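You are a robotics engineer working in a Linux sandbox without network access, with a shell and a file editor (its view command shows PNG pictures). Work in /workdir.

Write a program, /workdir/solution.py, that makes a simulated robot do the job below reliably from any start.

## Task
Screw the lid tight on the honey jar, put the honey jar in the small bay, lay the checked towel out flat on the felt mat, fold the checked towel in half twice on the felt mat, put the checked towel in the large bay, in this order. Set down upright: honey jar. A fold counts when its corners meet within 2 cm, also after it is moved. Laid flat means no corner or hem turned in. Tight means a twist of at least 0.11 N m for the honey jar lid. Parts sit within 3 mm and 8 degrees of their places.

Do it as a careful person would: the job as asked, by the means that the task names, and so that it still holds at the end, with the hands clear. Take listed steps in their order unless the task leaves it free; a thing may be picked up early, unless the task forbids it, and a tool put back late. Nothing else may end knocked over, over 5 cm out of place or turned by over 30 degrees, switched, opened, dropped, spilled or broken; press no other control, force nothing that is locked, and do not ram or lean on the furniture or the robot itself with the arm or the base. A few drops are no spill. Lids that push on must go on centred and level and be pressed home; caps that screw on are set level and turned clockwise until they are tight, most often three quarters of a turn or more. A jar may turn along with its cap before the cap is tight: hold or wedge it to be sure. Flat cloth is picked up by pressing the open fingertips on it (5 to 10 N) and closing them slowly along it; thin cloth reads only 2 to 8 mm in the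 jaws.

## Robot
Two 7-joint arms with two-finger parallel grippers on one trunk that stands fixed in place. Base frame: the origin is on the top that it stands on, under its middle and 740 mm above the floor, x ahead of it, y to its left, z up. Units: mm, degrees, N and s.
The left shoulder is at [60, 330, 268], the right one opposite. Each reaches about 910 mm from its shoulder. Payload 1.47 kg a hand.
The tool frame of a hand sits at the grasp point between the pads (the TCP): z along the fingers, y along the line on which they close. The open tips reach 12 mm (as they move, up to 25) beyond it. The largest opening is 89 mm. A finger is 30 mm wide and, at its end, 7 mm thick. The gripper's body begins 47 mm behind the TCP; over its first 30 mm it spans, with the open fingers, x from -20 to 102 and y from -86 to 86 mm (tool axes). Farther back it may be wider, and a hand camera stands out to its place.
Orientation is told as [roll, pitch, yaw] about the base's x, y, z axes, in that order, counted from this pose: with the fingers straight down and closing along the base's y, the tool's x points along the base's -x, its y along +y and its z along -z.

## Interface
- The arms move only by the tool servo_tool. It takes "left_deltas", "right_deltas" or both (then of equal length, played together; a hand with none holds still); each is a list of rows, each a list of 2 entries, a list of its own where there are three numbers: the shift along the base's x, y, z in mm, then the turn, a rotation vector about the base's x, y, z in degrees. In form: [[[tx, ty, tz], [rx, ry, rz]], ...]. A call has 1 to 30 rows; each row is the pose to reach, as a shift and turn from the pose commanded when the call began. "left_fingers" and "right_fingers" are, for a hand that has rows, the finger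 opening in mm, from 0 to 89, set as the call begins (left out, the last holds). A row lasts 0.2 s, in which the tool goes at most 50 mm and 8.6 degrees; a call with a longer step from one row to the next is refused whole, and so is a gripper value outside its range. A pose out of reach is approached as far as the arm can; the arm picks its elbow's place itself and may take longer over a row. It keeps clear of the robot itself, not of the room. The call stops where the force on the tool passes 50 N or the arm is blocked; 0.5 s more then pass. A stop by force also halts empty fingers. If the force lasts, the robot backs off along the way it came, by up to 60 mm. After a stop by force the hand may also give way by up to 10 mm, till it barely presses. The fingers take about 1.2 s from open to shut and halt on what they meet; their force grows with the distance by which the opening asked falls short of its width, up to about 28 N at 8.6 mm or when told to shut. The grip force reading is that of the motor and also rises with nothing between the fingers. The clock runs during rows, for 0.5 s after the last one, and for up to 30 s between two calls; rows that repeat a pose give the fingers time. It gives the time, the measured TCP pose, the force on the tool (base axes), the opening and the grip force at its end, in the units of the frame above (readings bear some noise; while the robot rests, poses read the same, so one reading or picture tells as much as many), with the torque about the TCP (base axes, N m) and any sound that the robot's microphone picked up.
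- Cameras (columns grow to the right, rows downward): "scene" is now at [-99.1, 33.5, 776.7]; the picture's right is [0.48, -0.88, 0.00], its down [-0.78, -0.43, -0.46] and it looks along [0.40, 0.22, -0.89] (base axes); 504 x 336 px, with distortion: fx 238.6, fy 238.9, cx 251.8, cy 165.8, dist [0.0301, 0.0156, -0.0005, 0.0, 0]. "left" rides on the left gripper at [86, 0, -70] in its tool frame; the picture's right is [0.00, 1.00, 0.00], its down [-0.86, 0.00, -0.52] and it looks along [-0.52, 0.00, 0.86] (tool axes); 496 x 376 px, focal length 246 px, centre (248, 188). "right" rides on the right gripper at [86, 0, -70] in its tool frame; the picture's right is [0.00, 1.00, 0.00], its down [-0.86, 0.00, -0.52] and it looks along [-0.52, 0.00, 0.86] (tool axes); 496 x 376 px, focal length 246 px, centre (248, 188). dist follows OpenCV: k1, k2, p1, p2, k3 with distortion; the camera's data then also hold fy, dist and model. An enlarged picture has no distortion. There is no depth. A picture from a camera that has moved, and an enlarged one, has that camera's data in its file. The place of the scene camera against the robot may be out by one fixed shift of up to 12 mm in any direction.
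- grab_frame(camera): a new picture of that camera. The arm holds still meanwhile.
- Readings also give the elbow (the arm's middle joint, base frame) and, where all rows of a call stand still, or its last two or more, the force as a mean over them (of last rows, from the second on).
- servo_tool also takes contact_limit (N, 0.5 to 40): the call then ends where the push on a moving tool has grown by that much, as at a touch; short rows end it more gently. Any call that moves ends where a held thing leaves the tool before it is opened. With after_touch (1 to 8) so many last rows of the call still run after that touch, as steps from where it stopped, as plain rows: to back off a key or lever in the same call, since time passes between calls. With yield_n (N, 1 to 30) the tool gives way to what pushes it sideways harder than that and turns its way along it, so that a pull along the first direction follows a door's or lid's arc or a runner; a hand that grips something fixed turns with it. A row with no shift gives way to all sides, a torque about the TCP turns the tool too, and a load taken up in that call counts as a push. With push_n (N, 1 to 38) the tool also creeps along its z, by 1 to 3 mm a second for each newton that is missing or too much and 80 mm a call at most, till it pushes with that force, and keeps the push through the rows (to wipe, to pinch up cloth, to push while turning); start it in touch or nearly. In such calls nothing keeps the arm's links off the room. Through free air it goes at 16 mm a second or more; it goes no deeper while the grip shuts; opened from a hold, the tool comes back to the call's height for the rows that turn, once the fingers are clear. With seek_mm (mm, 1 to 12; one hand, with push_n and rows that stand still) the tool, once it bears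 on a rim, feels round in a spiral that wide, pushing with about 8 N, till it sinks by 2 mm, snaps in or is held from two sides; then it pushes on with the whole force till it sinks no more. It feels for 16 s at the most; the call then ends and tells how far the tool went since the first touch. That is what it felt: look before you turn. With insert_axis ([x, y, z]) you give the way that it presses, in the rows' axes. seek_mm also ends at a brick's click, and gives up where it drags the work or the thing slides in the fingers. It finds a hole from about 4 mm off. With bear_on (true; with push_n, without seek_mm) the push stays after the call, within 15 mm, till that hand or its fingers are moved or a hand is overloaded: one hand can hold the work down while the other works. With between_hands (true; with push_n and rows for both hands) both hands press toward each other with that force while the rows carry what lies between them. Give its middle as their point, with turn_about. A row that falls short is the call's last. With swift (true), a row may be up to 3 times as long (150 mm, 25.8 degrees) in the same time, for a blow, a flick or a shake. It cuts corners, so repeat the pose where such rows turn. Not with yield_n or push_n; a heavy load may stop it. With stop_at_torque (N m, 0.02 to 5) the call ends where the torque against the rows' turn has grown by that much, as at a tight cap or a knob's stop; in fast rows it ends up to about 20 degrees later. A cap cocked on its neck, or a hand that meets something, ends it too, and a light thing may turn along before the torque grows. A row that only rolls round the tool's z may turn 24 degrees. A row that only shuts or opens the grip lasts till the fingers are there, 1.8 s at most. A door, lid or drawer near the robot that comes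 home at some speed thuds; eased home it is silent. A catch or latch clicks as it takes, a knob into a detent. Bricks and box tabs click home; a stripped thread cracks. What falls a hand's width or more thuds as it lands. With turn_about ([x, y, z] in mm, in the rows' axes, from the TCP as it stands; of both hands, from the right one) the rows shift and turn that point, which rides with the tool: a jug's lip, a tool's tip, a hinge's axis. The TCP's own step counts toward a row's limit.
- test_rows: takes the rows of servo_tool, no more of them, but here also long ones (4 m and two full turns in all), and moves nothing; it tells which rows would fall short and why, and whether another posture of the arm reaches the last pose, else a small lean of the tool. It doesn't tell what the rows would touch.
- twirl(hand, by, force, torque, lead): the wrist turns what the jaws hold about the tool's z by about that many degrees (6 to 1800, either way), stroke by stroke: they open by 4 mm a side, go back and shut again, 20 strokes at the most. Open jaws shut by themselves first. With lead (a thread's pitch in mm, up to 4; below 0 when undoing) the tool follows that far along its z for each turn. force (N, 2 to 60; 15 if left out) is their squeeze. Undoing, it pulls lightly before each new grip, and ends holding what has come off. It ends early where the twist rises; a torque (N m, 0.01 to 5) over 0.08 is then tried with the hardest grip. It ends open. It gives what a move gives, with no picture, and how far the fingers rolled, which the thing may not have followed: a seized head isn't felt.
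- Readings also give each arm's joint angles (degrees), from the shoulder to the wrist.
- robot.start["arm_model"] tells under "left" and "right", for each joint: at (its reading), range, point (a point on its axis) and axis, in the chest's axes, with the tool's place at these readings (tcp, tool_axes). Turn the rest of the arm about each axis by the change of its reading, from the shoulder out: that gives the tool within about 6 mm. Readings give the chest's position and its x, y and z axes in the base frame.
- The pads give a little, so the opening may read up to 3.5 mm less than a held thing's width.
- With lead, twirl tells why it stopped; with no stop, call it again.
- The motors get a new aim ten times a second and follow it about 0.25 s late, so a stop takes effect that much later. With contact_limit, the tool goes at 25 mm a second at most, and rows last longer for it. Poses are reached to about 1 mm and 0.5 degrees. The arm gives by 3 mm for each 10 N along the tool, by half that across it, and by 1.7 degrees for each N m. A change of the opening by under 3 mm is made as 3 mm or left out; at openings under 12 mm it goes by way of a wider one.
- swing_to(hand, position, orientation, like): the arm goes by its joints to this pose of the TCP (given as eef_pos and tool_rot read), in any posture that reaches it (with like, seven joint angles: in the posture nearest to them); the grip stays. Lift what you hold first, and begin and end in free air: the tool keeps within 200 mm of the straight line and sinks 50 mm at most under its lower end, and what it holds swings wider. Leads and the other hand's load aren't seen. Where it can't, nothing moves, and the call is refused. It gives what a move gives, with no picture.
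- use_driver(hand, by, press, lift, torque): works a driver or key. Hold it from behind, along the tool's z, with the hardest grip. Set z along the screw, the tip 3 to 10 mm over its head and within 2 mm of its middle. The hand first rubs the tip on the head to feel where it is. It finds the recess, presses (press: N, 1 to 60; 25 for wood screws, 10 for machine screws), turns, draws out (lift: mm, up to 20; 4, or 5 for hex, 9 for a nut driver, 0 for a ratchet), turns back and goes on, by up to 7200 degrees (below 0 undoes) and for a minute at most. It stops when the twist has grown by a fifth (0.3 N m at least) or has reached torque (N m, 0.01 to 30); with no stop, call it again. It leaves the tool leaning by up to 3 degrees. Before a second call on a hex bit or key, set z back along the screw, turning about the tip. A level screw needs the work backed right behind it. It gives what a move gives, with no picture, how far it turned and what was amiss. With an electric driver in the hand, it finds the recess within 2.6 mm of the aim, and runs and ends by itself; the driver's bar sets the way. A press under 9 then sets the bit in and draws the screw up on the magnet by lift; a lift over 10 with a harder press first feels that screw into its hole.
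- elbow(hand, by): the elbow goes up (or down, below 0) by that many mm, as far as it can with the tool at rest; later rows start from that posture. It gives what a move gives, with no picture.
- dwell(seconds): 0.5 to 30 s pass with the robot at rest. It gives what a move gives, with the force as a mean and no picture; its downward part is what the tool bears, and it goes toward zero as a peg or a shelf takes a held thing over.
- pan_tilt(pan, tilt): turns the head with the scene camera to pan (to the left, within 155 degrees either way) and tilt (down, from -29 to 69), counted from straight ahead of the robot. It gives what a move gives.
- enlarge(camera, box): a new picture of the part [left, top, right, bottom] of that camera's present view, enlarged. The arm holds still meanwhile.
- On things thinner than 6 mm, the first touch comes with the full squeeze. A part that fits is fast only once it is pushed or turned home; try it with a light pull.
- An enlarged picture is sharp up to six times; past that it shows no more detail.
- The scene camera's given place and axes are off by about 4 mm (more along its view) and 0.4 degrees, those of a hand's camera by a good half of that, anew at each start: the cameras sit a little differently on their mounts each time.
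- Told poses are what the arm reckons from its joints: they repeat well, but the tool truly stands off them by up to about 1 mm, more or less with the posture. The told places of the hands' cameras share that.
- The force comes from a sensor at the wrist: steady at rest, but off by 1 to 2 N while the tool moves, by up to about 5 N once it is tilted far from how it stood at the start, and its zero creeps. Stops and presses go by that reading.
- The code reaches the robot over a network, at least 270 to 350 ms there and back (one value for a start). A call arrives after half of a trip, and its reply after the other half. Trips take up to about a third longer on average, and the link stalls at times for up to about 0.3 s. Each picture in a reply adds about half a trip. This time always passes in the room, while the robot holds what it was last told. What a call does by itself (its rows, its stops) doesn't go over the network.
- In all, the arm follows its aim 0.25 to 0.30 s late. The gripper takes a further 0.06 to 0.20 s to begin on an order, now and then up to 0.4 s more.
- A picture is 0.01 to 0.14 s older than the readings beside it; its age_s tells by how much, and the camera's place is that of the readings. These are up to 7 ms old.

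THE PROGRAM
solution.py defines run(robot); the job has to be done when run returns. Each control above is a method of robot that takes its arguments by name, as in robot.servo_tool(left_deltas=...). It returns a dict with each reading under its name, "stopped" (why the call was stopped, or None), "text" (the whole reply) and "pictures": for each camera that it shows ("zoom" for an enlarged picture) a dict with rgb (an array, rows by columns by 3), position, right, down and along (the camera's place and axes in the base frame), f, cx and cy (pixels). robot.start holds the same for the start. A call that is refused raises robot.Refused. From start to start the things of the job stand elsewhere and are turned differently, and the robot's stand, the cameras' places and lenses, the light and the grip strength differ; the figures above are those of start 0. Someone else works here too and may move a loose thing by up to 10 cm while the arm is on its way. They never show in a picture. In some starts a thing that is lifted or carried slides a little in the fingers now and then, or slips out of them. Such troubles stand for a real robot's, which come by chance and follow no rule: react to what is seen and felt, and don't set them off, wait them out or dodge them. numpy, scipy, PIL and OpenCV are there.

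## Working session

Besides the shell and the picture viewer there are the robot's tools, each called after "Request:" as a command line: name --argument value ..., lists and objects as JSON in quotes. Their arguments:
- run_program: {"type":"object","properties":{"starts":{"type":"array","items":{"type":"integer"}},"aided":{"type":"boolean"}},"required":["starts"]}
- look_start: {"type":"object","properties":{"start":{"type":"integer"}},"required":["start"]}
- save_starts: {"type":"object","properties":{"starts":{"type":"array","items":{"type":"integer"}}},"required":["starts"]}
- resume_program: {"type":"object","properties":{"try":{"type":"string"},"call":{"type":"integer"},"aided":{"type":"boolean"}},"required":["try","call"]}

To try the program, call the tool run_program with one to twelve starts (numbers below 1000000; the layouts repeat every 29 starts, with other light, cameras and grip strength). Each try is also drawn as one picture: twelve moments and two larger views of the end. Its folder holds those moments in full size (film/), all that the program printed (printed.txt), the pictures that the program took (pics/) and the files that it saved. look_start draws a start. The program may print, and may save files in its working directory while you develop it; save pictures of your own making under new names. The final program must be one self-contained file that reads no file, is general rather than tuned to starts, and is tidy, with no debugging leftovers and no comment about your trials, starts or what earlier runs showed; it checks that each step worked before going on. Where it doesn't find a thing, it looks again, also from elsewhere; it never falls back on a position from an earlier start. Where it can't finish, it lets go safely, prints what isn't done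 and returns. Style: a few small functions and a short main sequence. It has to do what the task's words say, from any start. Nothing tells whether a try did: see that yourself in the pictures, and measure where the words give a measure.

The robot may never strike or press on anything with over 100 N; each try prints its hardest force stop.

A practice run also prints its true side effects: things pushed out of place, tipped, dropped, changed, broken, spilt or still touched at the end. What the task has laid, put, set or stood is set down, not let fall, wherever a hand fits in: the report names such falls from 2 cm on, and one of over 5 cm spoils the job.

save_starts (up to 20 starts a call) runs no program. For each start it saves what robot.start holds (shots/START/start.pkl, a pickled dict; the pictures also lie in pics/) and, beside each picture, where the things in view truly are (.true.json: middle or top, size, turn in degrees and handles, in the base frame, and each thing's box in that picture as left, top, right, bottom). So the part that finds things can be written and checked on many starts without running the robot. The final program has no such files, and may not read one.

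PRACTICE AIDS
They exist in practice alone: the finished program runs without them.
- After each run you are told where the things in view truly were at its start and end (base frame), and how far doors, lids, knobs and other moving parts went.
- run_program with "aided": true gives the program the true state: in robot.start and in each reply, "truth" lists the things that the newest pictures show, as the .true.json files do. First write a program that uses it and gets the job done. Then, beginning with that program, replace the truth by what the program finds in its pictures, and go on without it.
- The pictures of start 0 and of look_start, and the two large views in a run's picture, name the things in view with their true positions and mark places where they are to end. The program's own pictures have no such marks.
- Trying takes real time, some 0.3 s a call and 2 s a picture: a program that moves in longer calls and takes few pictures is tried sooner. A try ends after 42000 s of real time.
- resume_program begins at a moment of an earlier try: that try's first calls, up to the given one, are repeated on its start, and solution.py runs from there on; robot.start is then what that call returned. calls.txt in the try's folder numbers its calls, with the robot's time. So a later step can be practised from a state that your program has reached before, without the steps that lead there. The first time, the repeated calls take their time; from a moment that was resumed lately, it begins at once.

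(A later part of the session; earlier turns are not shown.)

```bash
cd /workdir && cat tmp/src_069/g_fold.py; ls runs | sed 's/_start.*//' | uniq -c | tail -14; ls runs | grep -E '^06[6-9]|^07[0-4]'
```

```text
# ---------------------------------------------------------------- folding and stowing the towel

PACKET_SIZE = np.divide(TOWEL_SIZE, 2)
STRIP_DEPTH, SKEW, JUT, CORNER_DEPTH, CREASE_REACH = 147, 21, 24, 17, 812
OUTWARD, ALONG = direction(-SKEW), direction(90 - SKEW)
CLAMP_OPENING, CLAMP_ASIDE = 70, 15


def see_side(rig, hand, table, near, outward, height, yaw, level=MAT_TOP):
    """The middle of the towel's side that faces outward, the way it truly faces, and the outline."""
    outline = find_towel(look(rig, hand, near, height, yaw), table, near, 1.3 * height + 40, level)
    if outline is None:
        raise Trouble("the towel was not where it had been")
    ends = [outline[np.argmax(outline @ (0.6 * outward + way * across(outward)))] for way in (1, -1)]
    middle, outward = sum(ends) / 2, across(unit(ends[1] - ends[0]))
    close = outline[(np.abs((outline - middle) @ across(outward)) < 25) & ((outline - middle) @ outward > -45)]
    if not len(close):
        raise Trouble("the towel's side is not straight")
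    print("side", ends)
    return middle + outward * np.median((close - middle) @ outward), outward, outline


def check_packet(outline, place):
    if outline is None:
        raise Trouble(f"the folded towel is not seen {place}")
    box = Box(outline)
    print("packet", place, box.centre, box.size, area(outline) / box.size.prod())
    if not box.measures(np.add(PACKET_SIZE, 11), VARIANT.get("slack", 19)):
        raise Trouble(f"the towel is not folded evenly {place}")
    return box


def draw_strip(rig, table, crease, span):
    """Draw the hanging halves in over the table's edge, askew, until the left end of their crease lies at this place."""
    ways = lambda *stages: {hand: [[*(xy - (hand == "right") * span * ALONG), z] for xy, z in stages] for hand in HANDS}
    beyond = crease + OUTWARD * (table.brink + 20 + span * ALONG[0] - crease[0]) / OUTWARD[0]
    carry(rig, ways((beyond, 180), (beyond, 50)), heading(ALONG) - heading(tips(rig, "left") - tips(rig, "right")))
    carry(rig, ways((crease + 70 * OUTWARD, 30), (crease, MAT_TOP + 5)), step=25)


def fold_lengthwise(rig, table, corners):
    """Lift the towel by the middles of its short sides, so that the halves hang together, and lay it down again.

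    Its left corners then jut over the table's edge. Tell where the ends of the crease lie.
    """
    near = [table.brink, corners[1, 1][1]]
    table.brink = find_brink(look(rig, "left", np.subtract(near, [100, 0]), CLEAR_HEIGHT, 180), near)
    print("brink", table.brink)
    for hand in HANDS:
        middle, yaw = (corners[1, SIDE[hand]] + corners[-1, SIDE[hand]]) / 2, 180 + 90 * SIDE[hand]
        middle, outward, _ = see_side(rig, hand, table, middle, SIDE[hand] * LEFTWARD, 160, yaw)
        if not pinch(rig, hand, pinching(hand, middle - PAD_INSET * outward, across(outward), yaw)):
            raise Trouble("the towel's side could not be pinched")
    x, y, _ = between_tips(rig)
    span = hang_between(rig, [x, y, 180], span_of(rig) + 8) - 3
    x = table.brink + VARIANT.get("jut", JUT) - STRIP_DEPTH * OUTWARD[0] - PAD_INSET * ALONG[0]
    furthest = SHOULDER["right"][1] + np.sqrt(CREASE_REACH**2 - (x - SHOULDER["right"][0]) ** 2)
    draw_strip(rig, table, np.array([x, min(table.mat.centre[1] + 235, furthest)]), span)
    ends = {hand: tips(rig, hand)[:2] for hand in HANDS}
    release(rig, HANDS, 24)
    return ends


def strip_corner(ends, hand):
    """Where the strip's two corners at that hand's end are due."""
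    return ends[hand] + STRIP_DEPTH * OUTWARD + SIDE[hand] * PAD_INSET * ALONG


def see_right_corner(picture, table, due):
    outline = find_towel(dict(picture, fingers=[]), table, due - 40 * (OUTWARD - ALONG), 130, MAT_TOP + 2)
    seen = None if outline is None else corner_near(outline, due, OUTWARD, -ALONG)
    print("corner", due, seen)
    return due if seen is None else seen


def edgewise(point, tilt, turn):
    """The pose of the left hand that points to the right, camera outward, with the inner corner of its fingers here."""
    pose = np.array([0, 0, 0, *(tilt * direction(180 - turn)), 180 - turn])
    return pose + np.append(point - tool_axes(pose) @ [-FINGER_HALF_WIDTH, 0, FINGER_REACH], [0, 0, 0])


def clamp_corners(rig, table, corner):
    """Take the jutting corners flat between the left pads."""
    beside = lambda out, back, z: edgewise([table.brink + out, corner[1] - VARIANT.get("deep", CORNER_DEPTH) + back, z], 75, 12)
    rig.go("left", placed(rig.pose("left"), z=CLEAR_HEIGHT), reach("left", [table.brink - 30, corner[1] + 15, 170], 180), fingers=60)
    rig.go("left", beside(45, 15, 90), beside(40, 15, 0))
    rig.go("left", beside(3, 0, 0), contact_limit=3, may_stop=True)
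    rig.grip(["left"], 0)
    pose = rig.pose("left")
    rig.pinched["left"] = np.array([(np.append(corner, 0) - pose[:3]) @ tool_axes(pose)[:, 0], 0, FINGER_REACH])
    print("corners", corner, rig.width("left"), rig.pinched["left"])


def take_pleat(rig, end):
    """Pinch the crease with the right hand where the left one held it."""
    lean = np.clip((radius("right", end) - 700) / 4.5, 12, 30)
    low = leaning(end - 8 * ALONG + VARIANT.get("onto", 4) * OUTWARD, -ALONG, lean, 180 + heading(ALONG))
    low[3:5] -= 3 * ALONG
    rig.go("right", rig.pose("right") + [0, 0, 40, 0, 0, 0], placed(low, z=low[2] + 75), turn=8.5)
    if not any(pinch(rig, "right", low, opening) for opening in (VARIANT.get("wide", 48), 62)):
        raise Trouble("the towel's crease could not be pinched")
    print("pleat", rig.width("right"), rig.read("right", "force"))


def fold_across(rig, table, ends):
    """Carry the strip's left end over to its right end."""
    clamp_corners(rig, table, strip_corner(ends, "left"))
    take_pleat(rig, ends["left"])
    check_pinches(rig)
    poses, starts = {hand: rig.pose(hand) for hand in HANDS}, {hand: tips(rig, hand)[:2] for hand in HANDS}
    mirrored = {hand: np.array([1, -1]) * ([OUTWARD, ALONG] @ (starts[hand] - strip_corner(ends, "left"))) for hand in HANDS}
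    shorts = {"left": VARIANT.get("lag", 40), "right": VARIANT.get("short", 55)}

    def pose_at(hand, corner, short, share, z, turn):
        goal = corner + (mirrored[hand] * [0.98, 1] + [0, short]) @ [OUTWARD, ALONG]
        turn = turn if hand == "left" else min(2 * share, 1) * (VARIANT.get("lean", 14) - np.linalg.norm(poses[hand][3:5]))
        turned = swivel(poses[hand], poses[hand][:3], poses[hand][:3], [*(turn * OUTWARD), 0])
        return tips_at(turned, starts[hand] + share * (goal - starts[hand]), z, rig.pinched[hand])

    def carry_end(corner, *stages):
        rig.move({hand: [pose_at(hand, corner, shorts[hand], *stage) for stage in stages] for hand in HANDS}, step=22, turn=6)
        check_pinches(rig)

    corner, high = strip_corner(ends, "right"), VARIANT.get("high", 30)
    carry_end(corner, (0.04, 45, 5), (0.27, 115, 35), (0.55, 150, 55), (0.8, 85 + high / 2, 55))
    corner = see_right_corner(rig.picture("left"), table, corner)
    carry_end(corner, (1, high, 55))
    rig.overview()
    slip_off(rig, "right")
    rig.picture("right")
    rig.go("right", np.array([300, -330, 170, 0, 0, 230]))
    park(rig, "right")
    rig.overview()
    rig.go("left", pose_at("left", corner, VARIANT.get("spare", 4), 1, 19, 122), step=10, turn=4)
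    rig.picture("left")
    slip_off(rig, "left", 14, np.append(45 * OUTWARD, 0), 15)
    rig.picture("left")
    rig.go("left", rig.pose("left") + [0, 0, 50, 0, 0, 0], reach("left", [*corner, CLEAR_HEIGHT], 180))
    rig.picture("left")
    return check_packet(see_towel(rig, table), "on the mat")


def pinch_from_near(rig, low, opening=PINCH_OPENING):
    """Pinch with the right hand, which comes in from the robot's side, past the left one."""
    if np.linalg.norm(low[:3] - rig.pose("right")[:3]) > 100:
        travel(rig, "right", low + [-60, -120, 120, 0, 0, 0])
        rig.go("right", low + [-25, 0, 75, 0, 0, 0], fingers=opening)
    return pinch(rig, "right", low, opening)


def scooping(xy, outward, z):
    """The slanted pose, open toward the cloth, in which the lower finger ends at this place and height."""
    pose = np.array([0, 0, 0, *(52 * across(outward)), 90 + heading(outward)])
    axes = tool_axes(pose)
    finger = [0, np.sign(axes[:2, 1] @ outward) * (CLAMP_OPENING / 2 + 7), FINGER_REACH - 7]
    return pose + np.append([*xy, z] - axes @ finger, [0, 0, 0])


def pinch_crease_end(rig, corner, outward):
    """Pinch the packet's corner where all its layers join."""
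    inward = across(outward) * -1
    for opening in VARIANT.get("openings", (32, 44, 56)):
        low = leaning(corner + 9 * inward - (opening / 2 - 8) * outward, -inward, 22, 360 + heading(inward))
        if pinch_from_near(rig, low, opening):
            return
    raise Trouble("the folded towel's corner could not be pinched")


def clamp_packet(rig, table, packet):
    """Take all four layers flat between the left pads, while the right hand raises the crease by one end."""
    crease, outward, outline = see_side(rig, "left", table, packet.centre + 90 * ALONG, ALONG, 170, 180, 9)
    spot = crease - CLAMP_ASIDE * across(outward)
    rig.go("left", scooping(spot + 70 * outward, outward, 90), fingers=CLAMP_OPENING)
    pinch_crease_end(rig, tip_of(outline, 0.8 * outward + across(outward))[0], outward)
    pinched = rig.pose("right")
    rig.go("right", pinched + [*(-VARIANT.get("raise", 46) / 4 * outward), VARIANT.get("raise", 46), 0, 0, 0], step=20)
    check_pinches(rig)
    rig.go("left", scooping(spot + 30 * outward, outward, MAT_TOP + 10))
    rig.picture("left")
    rig.go("left", *(scooping(spot - inset * outward, outward, MAT_TOP + 3) for inset in (-15, VARIANT.get("depth", 32))), step=12)
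    rig.go("right", placed(pinched, z=pinched[2] + 5), step=15)
    slip_off(rig, "right")
    rig.go("right", rig.pose("right") + [-30, -150, 50, 0, 0, 0])
    park(rig, "right")
    rig.grip(["left"], 0)
    rig.picture("left")
    rig.pinched["left"] = TIP_MIDDLE
    print("clamp", rig.width("left"))
    start = tips(rig, "left")[:2]
    carry(rig, {"left": [[*(start - inset * outward), z] for inset, z in ((10, 90), (60, 190), (80, 290))]}, step=30)


def see_bay(rig, tray):
    return find_in_bay(look(rig, "left", tray.at(LARGE_BAY + 80, 0), 240, 180), tray)


def lay_in_bay(rig, tray):
    """Lay the hanging towel in the large bay, drawing it over the near wall, which keeps its layers together."""
    wall, turn = -TRAY_SIZE[0] / 2, VARIANT.get("turn", 90)
    path = [[*tray.at(wall + ahead, CLAMP_ASIDE * turn / 90), z]
            for ahead, z in ((-30, 275), (-30, 220), (10, 208), (70, 168), (170, 72), (224, 20))]
    yaw = 180 + turn + heading(tray.axes[0])
    rig.swing("left", holding("left", path[0], yaw, TIP_MIDDLE))
    rig.call("dwell", seconds=1.5)
    rig.picture("left")
    rig.go("left", *(holding("left", point, yaw, TIP_MIDDLE) for point in path[1:]), step=20)
    check_pinches(rig)
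    rig.picture("left")
    slip_off(rig, "left")
    check_packet(see_bay(rig, tray), "in the large bay")
      1 062
      1 063
     12 064
     12 065
     12 066
     12 067
     12 068
     12 069
      7 070
     12 071
      1 072
      1 073
      1 074
     12 075
066_start30
066_start31
066_start32
066_start36
066_start39
066_start43
066_start46
066_start47
066_start49
066_start50
066_start51
066_start52
067_start29
067_start31
067_start33
067_start38
067_start39
067_start41
067_start44
067_start48
067_start49
067_start50
067_start51
067_start54
068_start29
068_start31
068_start33
068_start38
068_start39
068_start41
068_start44
068_start45
068_start48
068_start49
068_start51
068_start54
069_start10
069_start15
069_start2
069_start20
069_start31
069_start33
069_start38
069_start39
069_start4
069_start44
069_start49
069_start9
070_start16
070_start20
070_start21
070_start22
070_start23
070_start4
070_start9
071_start56
071_start58
071_start59
071_start60
071_start61
071_start62
071_start63
071_start65
071_start67
071_start74
071_start78
071_start80
072_start59
073_start63
074_start0
```

```bash
cd /workdir && cat src/b_vision.py; cat tmp/f3.py | head -60
```

```text
# ---------------------------------------------------------------- seeing

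def colour_cast(rgb):
    """How much too warm the picture is, judged by its coolest parts: the table and the mat."""
    pixels = cv2.blur(np.float32(rgb), (5, 5))[::3, ::3]
    pixels = pixels[pixels[..., 1] > 60] + 8
    return np.percentile(np.log(pixels[:, 0] / pixels[:, 1]), 10) + 0.22 if len(pixels) else 0.0


def camera_shift(picture):
    """How far a hand's camera sits off its told place, in its own axes, judged by the open fingers."""
    corner, size, play, zoom, depth = np.array([100, 221]), np.array([63, 46]), 16, 4, 112
    shape = np.zeros(size[::-1] * zoom, np.float32)
    cv2.fillPoly(shape, [np.int32((FINGER_END_IN_VIEW - corner) * zoom)], -1)
    light = np.log(np.minimum(np.float32(picture["rgb"]).max(-1), 100) + 10)
    (left, top), (right, bottom) = corner - play, corner + size + play
    due = FINGER_END_IN_VIEW[1:3].mean(0) - [picture["cx"], picture["cy"]]
    seen = []
    for side in (light, light[:, ::-1]):
        match = cv2.matchTemplate(cv2.resize(side[top:bottom, left:right], None, fx=zoom, fy=zoom), shape, cv2.TM_CCOEFF_NORMED)
        seen.append(due + np.array(cv2.minMaxLoc(match)[3]) / zoom - play)
    middle = np.array([seen[0][0] - seen[1][0], seen[0][1] + seen[1][1], 2 * picture["f"]]) / (seen[0][0] + seen[1][0])
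    return (np.array([0, due[1], picture["f"]]) - due[0] * middle) * depth / picture["f"]


class View:
    """A picture redrawn as a map of one level: rows along x, columns along y."""

    def __init__(self, picture, centre, half, z, step=1.0):
        self.step, self.origin = step, np.asarray(centre[:2], float) - half
        self.z, self.camera = z, np.asarray(picture["position"])
        rows, columns = np.mgrid[:int(2 * half / step), :int(2 * half / step)]
        self.xy = self.origin + step * np.stack([rows, columns], -1)
        ray = np.dstack([self.xy, np.full(rows.shape, z)]) - picture["position"]
        depth = np.maximum(ray @ picture["along"], 1)
        u = np.float32(ray @ picture["right"] / depth * picture["f"] + picture["cx"] - 0.5)
        v = np.float32(ray @ picture["down"] / depth * picture["f"] + picture["cy"] - 0.5)
        clear = np.full(picture["rgb"].shape[:2], 255, np.uint8)
        for finger in picture["fingers"]:
            cv2.fillPoly(clear, [finger], 0)
        self.seen = cv2.remap(clear, u, v, cv2.INTER_LINEAR) == 255
        self.rgb = cv2.remap(np.float32(picture["rgb"]), u, v, cv2.INTER_LINEAR, borderMode=cv2.BORDER_REPLICATE)
        logs = np.log(cv2.GaussianBlur(self.rgb, (0, 0), 1.0 / step) + 8)
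        cast = colour_cast(picture["rgb"])
        self.red = logs[..., 0] - logs[..., 1] - cast
        self.blue = logs[..., 2] - logs[..., 1] + 0.6 * cast

    def outline(self, mask):
        """The points round the largest patch of the mask, or None."""
        contours, _ = cv2.findContours(np.uint8(mask), cv2.RETR_EXTERNAL, cv2.CHAIN_APPROX_NONE)
        if not contours:
            return None
        return self.origin + self.step * max(contours, key=cv2.contourArea)[:, 0, ::-1]

    def opened(self, mask, size):
        """The mask without what is narrower than the size."""
        brush = np.ones((round(size / self.step) | 1,) * 2, np.uint8)
        return cv2.morphologyEx(np.uint8(mask), cv2.MORPH_OPEN, brush) > 0

    def within(self, polygon):
        mask = np.zeros(self.seen.shape, np.uint8)
        cv2.fillConvexPoly(mask, np.int32(np.round((polygon - self.origin) / self.step))[:, ::-1], 1)
        return mask > 0

    def sight(self, height):
        """Where the camera's lines of sight to the map pass that height."""
        return self.xy + (self.camera[:2] - self.xy) * (height - self.z) / (self.camera[2] - self.z)

    def behind(self, columns):
        """What is seen through upright columns, each given by its middle, radius, bottom and top."""
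        mask = np.zeros(self.seen.shape, bool)
        for centre, size, bottom, top in columns:
            low, high = self.sight(bottom), self.sight(min(top, self.camera[2] - 1))
            share = ((centre - low) * (high - low)).sum(-1) / np.maximum(((high - low) ** 2).sum(-1), 1e-6)
            mask |= np.linalg.norm(low + np.clip(share, 0, 1)[..., None] * (high - low) - centre, axis=-1) < size
        return mask

    def mean_round(self, layer, size):
        brush = cv2.getStructuringElement(cv2.MORPH_ELLIPSE, (round(size / self.step) | 1,) * 2)
        return cv2.filter2D(np.float32(layer), -1, brush / brush.sum())


class Box:
    """A rectangle on the table, its first axis pointing away from the robot, its second to the left."""

    def __init__(self, points):
        corners = cv2.boxPoints(cv2.minAreaRect(np.float32(points))).astype(float)
        ahead = max(np.roll(corners, 1, 0) - corners, key=lambda side: unit(side)[0])
        self.axes = np.array([unit(ahead), direction(heading(ahead) + 90)])
        self.centre = corners.mean(0)
        self.size = np.ptp(corners @ self.axes.T, axis=0)

    def at(self, ahead, left):
        return self.centre + np.array([ahead, left]) @ self.axes

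    def corners(self):
        return [self.at(*self.size / 2 * [ahead, left]) for ahead in (1, -1) for left in (1, -1)]

    def local(self, points):
        return (np.asarray(points)[..., :2] - self.centre) @ self.axes.T

    def measures(self, size, slack):
        return np.abs(np.sort(self.size) - np.sort(size)).max() < slack


class Table:
    """Where the mat and the tray are, and how far ahead the table ends."""

    def __init__(self, mat, tray):
        self.mat, self.tray = mat, tray
        self.edge = mat.at(MAT_SIZE[0] / 2 + 30, 0)[0]
        self.brink = self.edge + 25


def lid_match(picture, near, half, z):
    """How well a gold circle of the lid's size shows at this height, and the middle of its top."""
    view = View(picture, near, half + 35, z, 0.5 if half < 150 else 1.0)
    smooth = cv2.GaussianBlur(view.rgb, (0, 0), 0.6 / view.step)
    dx, dy = np.gradient(smooth, view.step, axis=(0, 1))
    edge = ((dx + 1j * dy) ** 2).sum(-1) / ((dx**2 + dy**2).sum(-1) + 60)
    span = np.arange(-30, 30.1, view.step)
    spoke = span[:, None] + 1j * span
    ring = np.exp(-0.5 * ((np.abs(spoke) - LID_WIDTH / 2) / 0.6) ** 2)
    ring = ring / ring.sum() * np.exp(2j * np.angle(spoke))
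    roundness = cv2.filter2D(edge.real, -1, ring.real) + cv2.filter2D(edge.imag, -1, ring.imag)
    roundness *= view.mean_round((view.red > -0.1) & (view.red < 0.3), 40) > 0.75
    best = np.unravel_index(roundness.argmax(), roundness.shape)
    return roundness[best], np.append(view.xy[best], z)


def find_lid(picture, near, half, levels=(LID_HEIGHT, LID_ON_JAR)):
    """The middle of the lid's top, at the level where it shows best, or None."""
    score, top = max((lid_match(picture, near, half, z) for z in levels), key=lambda match: match[0] - match[1][2] / 900)
    return top if score > 0.62 else None


def find_jar(picture, near, half, lid=None):
    """Roughly the middle of the standing jar, open or closed, or None. A lid elsewhere is left out."""
    filled, crowded = [], []
    for z in (6, 22, 38, 54):
        view = View(picture, near, half + 60, z, 1.0 if half < 150 else 2.0)
        warm = np.clip((view.red + 0.17) / 0.16, 0, 1) * (view.seen & ~view.behind(PEDESTALS + lid_column(lid)))
        filled.append(view.mean_round(warm * table_area(view), 48))
        crowded.append(view.mean_round(np.maximum(warm, ~view.seen), 110))
    score = np.min(filled, 0) * (np.mean(crowded, 0) < 0.55)
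    best = np.unravel_index(score.argmax(), score.shape)
    summit = (score > score[best] - 0.08) & (np.linalg.norm(view.xy - view.xy[best], axis=-1) < 25)
    return view.xy[summit].mean(0) if score[best] > 0.6 else None


def lid_column(top):
    return [] if top is None else [(top[:2], LID_WIDTH / 2 + 7, top[2] - LID_HEIGHT - 4, top[2] + 4)]


def table_area(view, known=()):
    """Where the table and the mat lie, with all that is on them. Points known to be on the table count in."""
    bare = view.opened(view.seen & (view.red < -0.08) & (view.rgb[..., 1] > 50), 12)
    _, labels, stats, _ = cv2.connectedComponentsWithStats(np.uint8(bare))
    wide = bare & (stats[labels, cv2.CC_STAT_AREA] * view.step**2 > 4000)
    points = np.float32(np.vstack([view.xy[wide], *known]))
    return view.within(cv2.convexHull(points)[:, 0]) if len(points) else wide


def find_mat(picture):
    view = View(picture, picture["position"], 750, MAT_TOP, 1.5)
    outline = view.outline(view.opened(view.seen & (view.red < -0.08) & (view.blue < -0.07), 10))
    mat = None if outline is None else Box(outline)
    return mat if mat and mat.measures(MAT_SIZE, 25) else None


def find_brink(picture, near):
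    """How far ahead the table ends."""
    view = View(picture, near, 60, 0, 0.5)
    bare = view.opened(view.seen & (view.red < -0.08) & (view.rgb[..., 1] > 50), 5)
    return np.median([view.xy[column, 0, 0].max() + 1 for column in bare.T if column.any()] or near[0])


def find_tray(picture):
    """The tray's rim, with its first axis pointing to the end that has the small bay."""
    view = View(picture, picture["position"], 500, TRAY_HEIGHT)
    outline = view.outline(view.opened(view.seen & table_area(view) & (view.red > 0) & (view.blue < -0.2), 9))
    tray = None if outline is None else Box(outline)
    if not tray or not tray.measures(TRAY_SIZE, 14):
        return None
    if tray.size[1] > tray.size[0]:
        tray.axes = np.array([tray.axes[1], -tray.axes[0]])
    along, across = np.moveaxis(tray.local(view.xy), -1, 0)
    ridges = np.abs(np.dstack(np.gradient(cv2.GaussianBlur(view.rgb[..., 1], (0, 0), 2))) @ tray.axes[0])
    ends = [ridges[(np.abs(along - end * TRAY_DIVIDER) < 20) & (np.abs(across) < 80)].mean() for end in (1, -1)]
    tray.axes *= np.sign(ends[0] - ends[1])
    return tray


def find_towel(picture, table, near, half, z=MAT_TOP):
    """The towel's outline on the table, or None."""
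    view = View(picture, near, half, z, 1.0 if half < 250 else 1.5)
    cloth = view.seen & table_area(view, table.mat.corners()) & (view.red > -0.06) & ~view.behind(PEDESTALS)
    for height in (0, TRAY_HEIGHT / 2, TRAY_HEIGHT):
        cloth &= (np.abs(table.tray.local(view.sight(height))) > np.array(TRAY_SIZE) / 2 + 10).any(-1)
    _, labels = cv2.connectedComponents(np.uint8(view.opened(cloth, 3)))
    striped = np.bincount(labels[cloth & (view.red > 0.3)], minlength=labels.max() + 1) * view.step**2 > 150
    return view.outline(striped[labels] & (labels > 0))


def find_in_bay(picture, tray):
    """The outline of the cloth in the large bay, or None."""
    view = View(picture, tray.at(LARGE_BAY, 0), 220, TRAY_FLOOR + 4 * LAYER)
    along, across = np.moveaxis(tray.local(view.xy), -1, 0)
    inside = (np.abs(along - LARGE_BAY) < 152) & (np.abs(across) < TRAY_SIZE[1] / 2 - 4)
    outline = view.outline(view.opened(view.seen & inside & (view.blue > -0.22) & (view.red > -0.06), 5))
    return outline if outline is not None and area(outline) > 4000 else None


def sides_from(outline, toward, start, end):
    """The outline's furthest point that way, and its stretches between these distances from it."""
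    ring = np.roll(outline, -np.argmax(outline @ toward), axis=0)
    sides = []
    for way in (ring, ring[::-1]):
        gone = np.maximum.accumulate(np.linalg.norm(way - ring[0], axis=1))
        sides.append(way[(gone >= min(start, gone[-1] / 2)) & (gone <= end)])
    return ring[0], sides


def tip_of(outline, toward):
    """The outline's furthest point that way, and the directions of the two sides that leave it."""
    tip, sides = sides_from(outline, toward, 20, 60)
    return tip, [unit(side[-1] - tip) for side in sides]


def corner_of(outline, toward):
    """Where the two sides at the outline's furthest point that way meet, and how much cloth is missing there."""
    tip, sides = sides_from(outline, toward, 50, 110)
    normals = np.array([across(unit(side[-1] - side[0])) for side in sides])
    if abs(np.linalg.det(normals)) < 0.7:
        return tip, 100.0
    corner = np.linalg.solve(normals, [normal @ side.mean(0) for normal, side in zip(normals, sides)])
    return corner, np.linalg.norm(outline - corner, axis=1).min()


def upper_flap(picture, outline):
    """Of the two flaps of a towel laid down by its diagonal: the hand on the upper one's side, and its tip."""
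    flaps = {hand: tip_of(outline, np.array([1, 0.5 * SIDE[hand]])) for hand in HANDS}
    left, right = flaps["left"][0], flaps["right"][0]
    shorter, longer = sorted((left, right), key=lambda tip: tip[0])
    between = outline[(outline[:, 1] < left[1]) & (outline[:, 1] > right[1]) & (outline[:, 0] > shorter[0] - 120)]
    notch = between[between[:, 0].argmin()] if len(between) else shorter
    if left[1] - right[1] < 80 or longer[0] - shorter[0] > 70 or shorter[0] - notch[0] < 15:
        return ("left" if longer[1] > 0 else "right"), longer
    slope = np.dstack(np.gradient(View(picture, notch - [48, 0], 32, MAT_TOP).red))
    strength = np.linalg.norm(slope, axis=-1) + 1e-9
    # Where the flaps overlap, the stripes run along the hems of the upper one.
    agreement = lambda hand: sum((strength**2 * np.exp(-(slope @ side / strength / 0.2) ** 2)).sum() for side in flaps[hand][1])
    hand = max(HANDS, key=agreement)
    return hand, flaps[hand][0]


def area(outline):
    return cv2.contourArea(np.float32(outline))
import os,sys,re,json,numpy as np,glob
run=sys.argv[1];only=sys.argv[2:]
def calls_of(d):
    calls=[];C=None;top=''
    for l in open(d+'/log.txt'):
        if l.startswith('#'):calls.append(dict(h=l,C=C,w={},notes=[],top=top))
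        elif '* checked towel' in l:C=calls[-1]['C']=np.array(json.loads(l.split('checked towel')[1].split(' open')[0]));top=calls[-1]['top']=l.split('top=')[1].strip()
        elif re.match(r' +[lr] \[',l):calls[-1]['w'][l.split()[0]]=(re.search(r'w=([\d.]+)',l)[1],np.array(re.search(r'\[([^]]*)\]',l)[1].split(),float).round().astype(int).tolist())
        elif l.startswith('>>>') and calls:calls[-1]['notes'].append(l[4:].strip()[:70])
        elif l.startswith('      ! stopped'):calls[-1]['notes'].append(l.strip()[:50])
    return calls
if __name__=='__main__':
  for d in sorted(glob.glob(f'/workdir/runs/{run}_start*')):
    if only and d.split('start')[-1] not in only:continue
    calls=calls_of(d)
    i=[k for k,c in enumerate(calls) if 'release<fold_lengthwise' in c['h']]
    if not i:continue
    C0=calls[i[0]]['C'];order=sorted(range(4),key=lambda k:(-(C0[k,1]>C0[:,1].mean()).astype(int),-C0[k,2]))
    print('==',d.split('start')[-1],[l for l in open(d+'/log.txt') if 'VARIANT' in l][0][12:].strip())
    last=None
    for c in calls[i[0]-1:i[0]+int(os.environ.get('N',34))]:
        X=c['C'][order].tolist()
        if X!=last or c['notes']:print(c['h'].split()[0],c['h'].split()[4][:9],str(X).replace(' ',''),c['top'],str(c['w']).replace(' ','').replace("'",''),*c['notes'])
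        last=X
```

```bash
cd /workdir && N=40 python3 tmp/f3.py 069 | cut -c1-190 | head -130
```

```text
== 2 {'slack': 60, 'short': 55, 'high': 60, 'lag': 45, 'spare': 4, 'openings': [36, 46, 56], 'raise': 52}
#115 carry<dra [[551,307,2],[546,305,0],[386,-118,8],[385,-121,4]] 23 {l:(2.8,[407,344,32]),r:(2.8,[253,-58,32])}
#117 rise<rele [[551,307,2],[546,305,1],[386,-118,8],[385,-121,4]] 14 {l:(24.1,[408,344,78]),r:(24.1,[253,-58,78])}
#121 clamp_cor [[551,305,9],[546,303,7],[386,-118,7],[385,-121,4]] 14 {l:(2.4,[547,304,8])} corners [548.9 302.1] 2.4 [ 2.6  0.  24.5]
#126 nip<pinch [[550,306,9],[546,304,7],[386,-112,8],[384,-115,4]] 23 {r:(8.4,[418,344,32])}
#127 rise<nip [[548,307,9],[545,304,7],[386,-112,8],[384,-115,4]] 30 {r:(2.8,[418,342,39])} pleat 2.8 [ 4.9 -2.3  0.1]
#128 carry_end [[436,17,138],[434,18,135],[386,-112,8],[384,-115,4]] 138 {l:(2.4,[433,18,136]),r:(2.8,[309,60,142])}
#129 fold_acro [[435,17,138],[434,18,135],[386,-112,8],[384,-115,4]] 138 {} corner [ 386.  -121.6] [ 382.5 -115.1]
#130 carry_end [[407,-45,87],[405,-44,85],[386,-112,8],[384,-115,4]] 87 {l:(2.4,[405,-44,85]),r:(2.8,[280,-4,88])}
#131 overview< [[407,-45,86],[405,-44,84],[386,-112,8],[384,-115,4]] 86 {}
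#133 slip_off< [[410,-45,88],[408,-44,85],[386,-112,8],[384,-115,4]] 88 {r:(22.0,[278,-4,88])}
#137 travel<pa [[410,-45,88],[408,-45,85],[386,-112,8],[384,-115,4]] 88 {r:(22.0,[340,-581,250])}
#138 travel<pa [[410,-45,88],[408,-44,85],[386,-112,8],[384,-115,4]] 88 {r:(88.9,[340,-580,250])}
#141 fold_acro [[383,-107,38],[382,-106,39],[386,-112,6],[384,-116,4]] 46 {l:(2.4,[381,-106,38])}
#142 fold_acro [[383,-107,37],[382,-106,38],[386,-112,6],[384,-116,4]] 46 {}
#143 slip_off< [[383,-108,34],[378,-109,38],[386,-112,6],[384,-116,4]] 47 {l:(13.6,[381,-106,37])}
#144 slip_off< [[401,-64,21],[418,-41,20],[386,-113,6],[384,-116,4]] 35 {l:(13.6,[424,-123,38])}
#150 look<sear [[401,-64,21],[418,-41,20],[386,-113,6],[384,-116,4]] 34 {} packet on the mat [353.    9.6] [178.4 221.2] 0.9347241185461266
#152 look<see_ [[401,-64,21],[418,-41,20],[386,-113,6],[384,-116,4]] 34 {} side [array([307.2, 132.7]), array([467.7,  80.2])]
== 20 {'slack': 60, 'short': 70, 'high': 35, 'lag': 30, 'spare': 8, 'openings': [36, 46, 56], 'raise': 52}
#96 carry<dra [[596,299,-5],[594,298,-6],[437,-124,5],[434,-127,4]] 23 {l:(2.6,[458,342,31]),r:(2.6,[303,-63,33])}
#102 clamp_cor [[600,297,7],[596,296,5],[437,-124,5],[434,-127,4]] 11 {l:(2.6,[600,302,9])} corners [599.6 300.1] 2.6 [ 0.1  0.  24.5]
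#107 nip<pinch [[599,298,6],[595,297,5],[437,-121,5],[434,-125,4]] 21 {r:(4.0,[470,341,33])}
#108 rise<nip [[599,298,6],[595,297,5],[437,-121,5],[434,-125,4]] 27 {r:(4.0,[468,338,39])} pleat 4.0 [ 4.5 -1.4 -0.4]
#109 carry_end [[480,2,117],[480,3,115],[437,-121,5],[434,-125,4]] 120 {l:(2.3,[481,2,122]),r:(4.0,[364,69,130])}
#110 fold_acro [[480,2,117],[480,3,115],[437,-121,5],[434,-125,4]] 120 {} corner [ 435.7 -126.7] [ 432.  -127.2]
#111 carry_end [[449,-70,54],[450,-70,52],[437,-121,5],[434,-125,4]] 55 {l:(2.3,[451,-70,60]),r:(4.0,[337,1,63])}
#112 overview< [[449,-70,54],[450,-71,52],[437,-121,5],[434,-125,4]] 54 {}
#114 slip_off< [[452,-72,56],[453,-72,54],[437,-121,5],[434,-125,4]] 56 {r:(22.1,[338,0,63])}
#122 fold_acro [[436,-110,32],[437,-109,32],[438,-121,5],[434,-125,4]] 44 {l:(2.3,[435,-116,38])}
#123 fold_acro [[436,-109,32],[437,-109,32],[438,-121,5],[434,-125,4]] 43 {}
#124 slip_off< [[437,-109,31],[437,-108,33],[438,-121,5],[434,-125,4]] 40 {l:(13.5,[435,-116,38])}
#125 slip_off< [[439,-107,32],[440,-104,34],[438,-121,5],[434,-125,4]] 40 {l:(13.5,[476,-132,38])}
#131 look<sear [[439,-107,32],[440,-104,34],[438,-121,5],[434,-125,4]] 40 {} packet on the mat [395.    1.9] [178.6 221.7] 0.9511657917358476
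#133 look<see_ [[439,-107,32],[440,-104,34],[438,-121,5],[434,-125,4]] 40 {} side [array([352.3, 129.4]), array([511.3,  67.9])]
== 31 {'slack': 60, 'short': 70, 'high': 60, 'lag': 60, 'spare': 8, 'openings': [36, 46, 56], 'raise': 52}
#119 carry<dra [[548,304,0],[546,302,-1],[387,-119,13],[384,-122,4]] 23 {l:(2.7,[408,343,33]),r:(2.7,[254,-60,32])}
#125 clamp_cor [[548,303,8],[547,301,7],[387,-119,13],[384,-122,4]] 14 {l:(2.3,[548,304,8])} corners [549.8 301.8] 2.3 [ 2.4  0.  24.5]
#130 nip<pinch [[547,304,8],[546,302,7],[387,-116,13],[384,-119,4]] 22 {r:(3.5,[418,344,32])}
#131 rise<nip [[547,304,8],[545,302,7],[387,-116,13],[384,-119,4]] 29 {r:(3.5,[418,343,38])} pleat 3.5 [ 4.5 -1.4 -0.2]
#132 carry_end [[439,27,135],[439,27,134],[387,-116,13],[384,-119,4]] 136 {l:(2.3,[439,27,137]),r:(3.5,[313,70,143])}
#133 fold_acro [[439,27,135],[439,27,134],[387,-116,13],[384,-119,4]] 136 {} corner [ 386.7 -124.2] [ 381.4 -120.9]
#134 carry_end [[411,-37,83],[411,-36,82],[387,-116,13],[384,-119,4]] 84 {l:(2.3,[411,-36,85]),r:(3.5,[284,4,87])}
#135 overview< [[411,-36,83],[411,-36,82],[387,-116,13],[384,-119,4]] 84 {}
#137 slip_off< [[412,-37,84],[412,-36,83],[387,-116,13],[384,-119,4]] 85 {r:(21.4,[282,4,86])}
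#145 fold_acro [[384,-106,36],[383,-106,36],[388,-117,7],[384,-119,4]] 48 {l:(2.3,[382,-109,38])}
#146 fold_acro [[383,-106,35],[383,-106,36],[388,-117,7],[384,-119,4]] 48 {}
#147 slip_off< [[383,-109,31],[379,-107,34],[388,-117,8],[384,-119,4]] 49 {l:(13.7,[382,-109,38])}
#148 slip_off< [[386,-104,37],[395,-91,45],[388,-117,8],[384,-119,4]] 49 {l:(13.7,[424,-124,37])}
#149 fold_acro [[386,-103,38],[395,-91,45],[388,-117,8],[384,-119,4]] 49 {}
#150 fold_acro [[386,-104,38],[395,-91,45],[388,-117,8],[384,-119,4]] 49 {l:(13.7,[381,-122,139])}
#154 look<sear [[386,-104,38],[395,-91,45],[388,-117,8],[384,-119,4]] 49 {} packet on the mat [348.7   6.1] [175.2 222. ] 0.9499190207588067
#156 look<see_ [[386,-104,38],[395,-91,45],[388,-117,8],[384,-119,4]] 49 {} side [array([304.5, 129.1]), array([466.5,  75.1])]
== 33 {'slack': 60, 'short': 55, 'high': 20, 'lag': 30, 'spare': 4, 'openings': [36, 46, 56], 'raise': 52}
#127 carry<dra [[600,337,-2],[595,337,-6],[436,-88,5],[433,-89,4]] 24 {l:(2.4,[458,378,31]),r:(2.9,[302,-25,33])}
#128 release<f [[600,337,-2],[595,336,-6],[437,-88,5],[434,-89,4]] 19 {l:(23.2,[457,378,32]),r:(23.7,[302,-25,33])}
#133 clamp_cor [[600,335,8],[597,335,7],[437,-88,5],[434,-89,4]] 15 {l:(2.4,[598,338,8])} corners [599.3 336.1] 2.4 [ 1.8  0.  24.5]
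#134 take_plea [[601,335,8],[597,335,7],[437,-88,5],[434,-89,4]] 15 {r:(23.7,[460,372,107])}
#138 nip<pinch [[600,336,8],[596,336,7],[436,-82,5],[432,-83,4]] 25 {r:(9.6,[466,374,33])}
#139 rise<nip [[600,336,8],[596,336,7],[436,-82,5],[432,-83,4]] 32 {r:(8.3,[465,373,39])} pleat 8.3 [ 3.6 -2.2  0.2]
#140 carry_end [[483,38,115],[480,40,113],[436,-82,5],[432,-83,4]] 115 {l:(2.4,[480,40,116]),r:(8.3,[358,96,123])}
#141 fold_acro [[482,38,115],[480,39,113],[436,-82,5],[432,-83,4]] 115 {} corner [435.2 -88.9] [432. -84.]
#142 carry_end [[452,-29,43],[450,-28,41],[436,-82,5],[432,-83,4]] 43 {l:(2.4,[450,-27,44]),r:(8.3,[330,30,48])}
#143 overview< [[452,-29,42],[450,-28,41],[436,-82,5],[432,-83,4]] 43 {}
#145 slip_off< [[454,-29,44],[451,-28,42],[436,-82,5],[432,-83,4]] 44 {r:(21.6,[327,32,48])}
#146 slip_off< [[454,-29,43],[451,-28,42],[436,-82,5],[432,-83,4]] 44 {r:(21.6,[318,17,117])}
#147 fold_acro [[454,-29,44],[451,-28,42],[436,-82,5],[432,-83,4]] 44 {}
#148 fold_acro [[454,-29,43],[451,-28,42],[436,-82,5],[432,-83,4]] 44 {r:(21.6,[299,-330,170])}
#149 travel<pa [[454,-30,44],[451,-28,42],[436,-82,5],[432,-83,4]] 44 {r:(21.6,[340,-581,250])}
#150 travel<pa [[454,-29,44],[451,-28,42],[436,-82,5],[432,-83,4]] 44 {r:(88.8,[340,-580,250])}
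#153 fold_acro [[436,-74,36],[433,-74,37],[436,-82,5],[432,-83,4]] 41 {l:(2.4,[432,-75,38])}
#154 fold_acro [[435,-74,36],[433,-74,37],[436,-82,5],[432,-83,4]] 41 {}
#155 slip_off< [[433,-76,32],[431,-72,34],[436,-82,5],[432,-83,4]] 40 {l:(13.6,[432,-76,38])}
#156 slip_off< [[432,-85,8],[430,-82,11],[436,-82,5],[432,-83,4]] 39 {l:(13.6,[475,-91,37])}
#162 look<sear [[432,-85,8],[430,-82,11],[436,-82,5],[432,-83,4]] 39 {} packet on the mat [400.3  48.7] [175.2 235.7] 0.9506122661143297
#164 look<see_ [[432,-85,8],[430,-82,11],[436,-82,5],[432,-83,4]] 39 {} side [array([363.5, 183.7]), array([519.5, 120.7])]
== 38 {'slack': 60, 'short': 45, 'high': 20, 'lag': 30, 'spare': 8, 'openings': [36, 46, 56], 'raise': 52}
#126 carry<dra [[598,333,10],[598,337,0],[435,-91,6],[436,-87,4]] 23 {l:(2.7,[458,378,32]),r:(2.3,[302,-26,33])}
#127 release<f [[598,333,10],[598,337,0],[435,-91,6],[435,-87,4]] 17 {l:(23.9,[458,378,32]),r:(23.5,[301,-26,33])}
#132 clamp_cor [[600,333,7],[599,335,7],[435,-91,6],[435,-87,4]] 11 {l:(2.3,[598,339,8])} corners [599.  336.5] 2.3 [ 1.3  0.  24.5]
#133 take_plea [[600,334,7],[599,335,7],[435,-91,6],[435,-87,4]] 11 {r:(23.5,[459,372,107])}
#134 press<pin [[600,333,7],[599,335,7],[435,-91,6],[435,-87,4]] 11 {r:(47.7,[460,372,109])}
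#135 press<pin [[600,334,7],[599,335,7],[435,-91,6],[435,-87,4]] 11 {r:(47.7,[459,372,32])}
#137 nip<pinch [[599,335,7],[598,337,7],[433,-82,6],[434,-80,4]] 26 {r:(2.7,[468,374,34])}
#138 rise<nip [[599,335,7],[598,337,7],[433,-82,6],[434,-80,4]] 31 {r:(2.7,[467,372,39])} pleat 2.7 [ 5.6 -2.  -0.7]
#139 carry_end [[481,34,110],[480,36,113],[433,-82,6],[434,-80,4]] 118 {l:(2.3,[478,38,115]),r:(2.7,[357,88,123])}
#140 fold_acro [[481,35,111],[480,37,113],[433,-82,6],[434,-80,4]] 117 {} corner [434.9 -90.1] [430.  -83.3]
#141 carry_end [[451,-30,42],[450,-28,44],[432,-83,6],[434,-80,4]] 46 {l:(2.3,[448,-27,46]),r:(2.7,[326,21,48])}
#144 slip_off< [[453,-30,43],[452,-28,45],[432,-83,6],[434,-80,4]] 47 {r:(21.6,[327,20,49])}
#145 slip_off< [[453,-31,43],[452,-28,45],[432,-83,6],[434,-80,4]] 47 {r:(22.1,[313,7,119])}
#147 fold_acro [[453,-31,43],[452,-29,45],[432,-83,6],[434,-80,4]] 48 {r:(22.1,[300,-330,170])}
#152 fold_acro [[436,-70,33],[434,-72,37],[433,-83,6],[434,-80,4]] 56 {l:(2.3,[432,-72,37])}
#153 fold_acro [[435,-70,33],[433,-72,37],[432,-83,6],[434,-80,4]] 55 {}
#154 slip_off< [[431,-74,30],[428,-74,39],[432,-83,6],[434,-80,4]] 50 {l:(13.7,[431,-72,37])}
#155 slip_off< [[430,-59,53],[435,-51,58],[433,-83,6],[434,-80,4]] 58 {l:(13.7,[473,-88,37])}
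#156 fold_acro [[431,-59,53],[435,-50,58],[433,-83,6],[434,-80,4]] 58 {}
#157 fold_acro [[431,-58,53],[435,-50,58],[433,-83,6],[434,-80,4]] 58 {l:(13.7,[430,-84,140])}
#161 look<sear [[431,-58,53],[435,-50,58],[433,-83,6],[434,-80,4]] 58 {} packet on the mat [398.3  39.8] [176.9 215.3] 0.9429557778963953
#163 look<see_ [[431,-58,53],[435,-50,58],[433,-83,6],[434,-80,4]] 58 {} side [array([354. , 165.8]), array([513. , 107.3])]
== 39 {'slack': 60, 'short': 70, 'high': 35, 'lag': 45, 'spare': 4, 'openings': [36, 46, 56], 'raise': 52}
#149 carry<dra [[547,297,-1],[546,304,-4],[383,-125,8],[384,-123,6]] 23 {l:(2.9,[407,343,32]),r:(2.6,[251,-62,33])}
#150 release<f [[547,296,-2],[545,304,-5],[383,-125,8],[384,-123,6]] 19 {l:(23.7,[407,343,31]),r:(23.7,[251,-62,33])}
#155 clamp_cor [[548,295,7],[546,302,8],[383,-125,8],[384,-123,6]] 16 {l:(2.9,[547,303,8])} corners [548.3 301.8] 2.9 [ 1.6  0.  24.5]
#160 nip<pinch [[547,296,7],[545,303,8],[383,-120,8],[384,-120,7]] 25 {r:(2.6,[419,344,32])}
#161 rise<nip [[547,297,7],[545,303,8],[383,-120,8],[384,-120,7]] 30 {r:(2.6,[418,342,39])} pleat 2.6 [ 5.4 -2.4 -0.3]
#162 carry_end [[434,10,116],[431,15,123],[383,-120,8],[384,-120,7]] 123 {l:(2.6,[432,15,123]),r:(2.6,[312,67,130])}
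#163 fold_acro [[434,10,116],[432,15,123],[383,-120,8],[384,-120,7]] 123 {} corner [ 384.1 -126.1] [ 380.8 -121.9]
#164 carry_end [[406,-55,53],[404,-50,60],[383,-120,8],[384,-120,7]] 60 {l:(2.6,[405,-51,60]),r:(2.6,[285,3,64])}
#165 overview< [[406,-55,52],[403,-51,59],[383,-120,9],[384,-120,7]] 59 {}
#167 slip_off< [[409,-56,54],[406,-51,60],[383,-120,8],[384,-120,7]] 60 {r:(21.8,[286,2,64])}
#169 fold_acro [[409,-56,54],[406,-51,61],[383,-120,8],[384,-120,7]] 61 {}
#170 fold_acro [[409,-56,54],[406,-51,61],[383,-120,8],[384,-120,7]] 61 {r:(21.8,[272,-14,136])} fold_and_stow: swing_to was refused: it found no way there; nothing mo
#174 carry<put [[320,-40,56],[318,-39,65],[343,222,4],[346,238,4]] 66 {l:(2.6,[318,-39,65])}
#175 release<p [[332,-27,55],[324,-20,69],[343,222,4],[346,238,4]] 69 {l:(43.5,[319,-39,65])}
#176 rise<rele [[347,-14,9],[345,19,11],[343,222,4],[346,238,4]] 46 {l:(43.5,[318,-40,109])}
#186 press<pin [[351,-22,11],[343,18,19],[343,222,4],[346,238,4]] 46 {l:(44.2,[300,-65,31])}
#187 press<pin [[351,-23,13],[344,17,22],[343,222,4],[346,238,4]] 46 {l:(44.5,[300,-65,31])}
#188 nip<pinch [[333,-21,19],[356,12,15],[343,222,4],[346,238,4]] 52 {l:(2.6,[300,-66,32])}
#189 rise<nip [[328,-15,22],[356,14,6],[343,222,4],[346,238,4]] 50 {l:(2.6,[299,-64,41])}
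#190 carry<tak [[272,-120,550],[262,-116,297],[342,-149,205],[362,-172,96]] 582 {l:(2.6,[315,-140,588])} TROUBLE late
== 4 {'slack': 60, 'short': 70, 'high': 20, 'lag': 45, 'spare': 4, 'openings': [36, 46, 56], 'raise': 52}
#170 carry<dra [[599,337,8],[594,333,4],[437,-88,7],[433,-88,4]] 23 {l:(2.7,[457,378,32]),r:(2.7,[302,-27,33])}
#171 release<f [[599,337,8],[594,333,5],[437,-88,7],[433,-88,4]] 20 {l:(23.6,[457,378,32]),r:(23.6,[302,-27,33])}
#172 rise<rele [[599,337,8],[594,333,4],[437,-88,7],[433,-88,4]] 15 {l:(23.6,[457,378,77]),r:(23.6,[302,-27,77])}
#176 clamp_cor [[600,336,8],[596,334,7],[437,-88,7],[433,-88,4]] 15 {l:(2.4,[598,340,9])} corners [598.5 337. ] 2.4 [ 0.6  0.  24.5]
#177 take_plea [[599,337,9],[596,335,7],[437,-88,7],[433,-88,4]] 15 {r:(23.6,[459,372,108])}
#181 nip<pinch [[598,338,8],[595,336,7],[437,-82,7],[433,-83,4]] 22 {r:(4.8,[466,376,33])}
#182 rise<nip [[598,338,8],[595,336,7],[437,-82,7],[433,-83,4]] 29 {r:(3.6,[466,373,39])} pleat 3.6 [ 4.9 -2.4 -0.8]
#183 carry_end [[484,47,113],[483,47,111],[437,-82,7],[433,-83,4]] 113 {l:(2.4,[484,49,116]),r:(3.6,[364,106,123])}
#184 fold_acro [[484,47,113],[483,47,112],[437,-82,7],[433,-83,4]] 113 {} corner [435.  -90.4] [433.  -82.1]
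```

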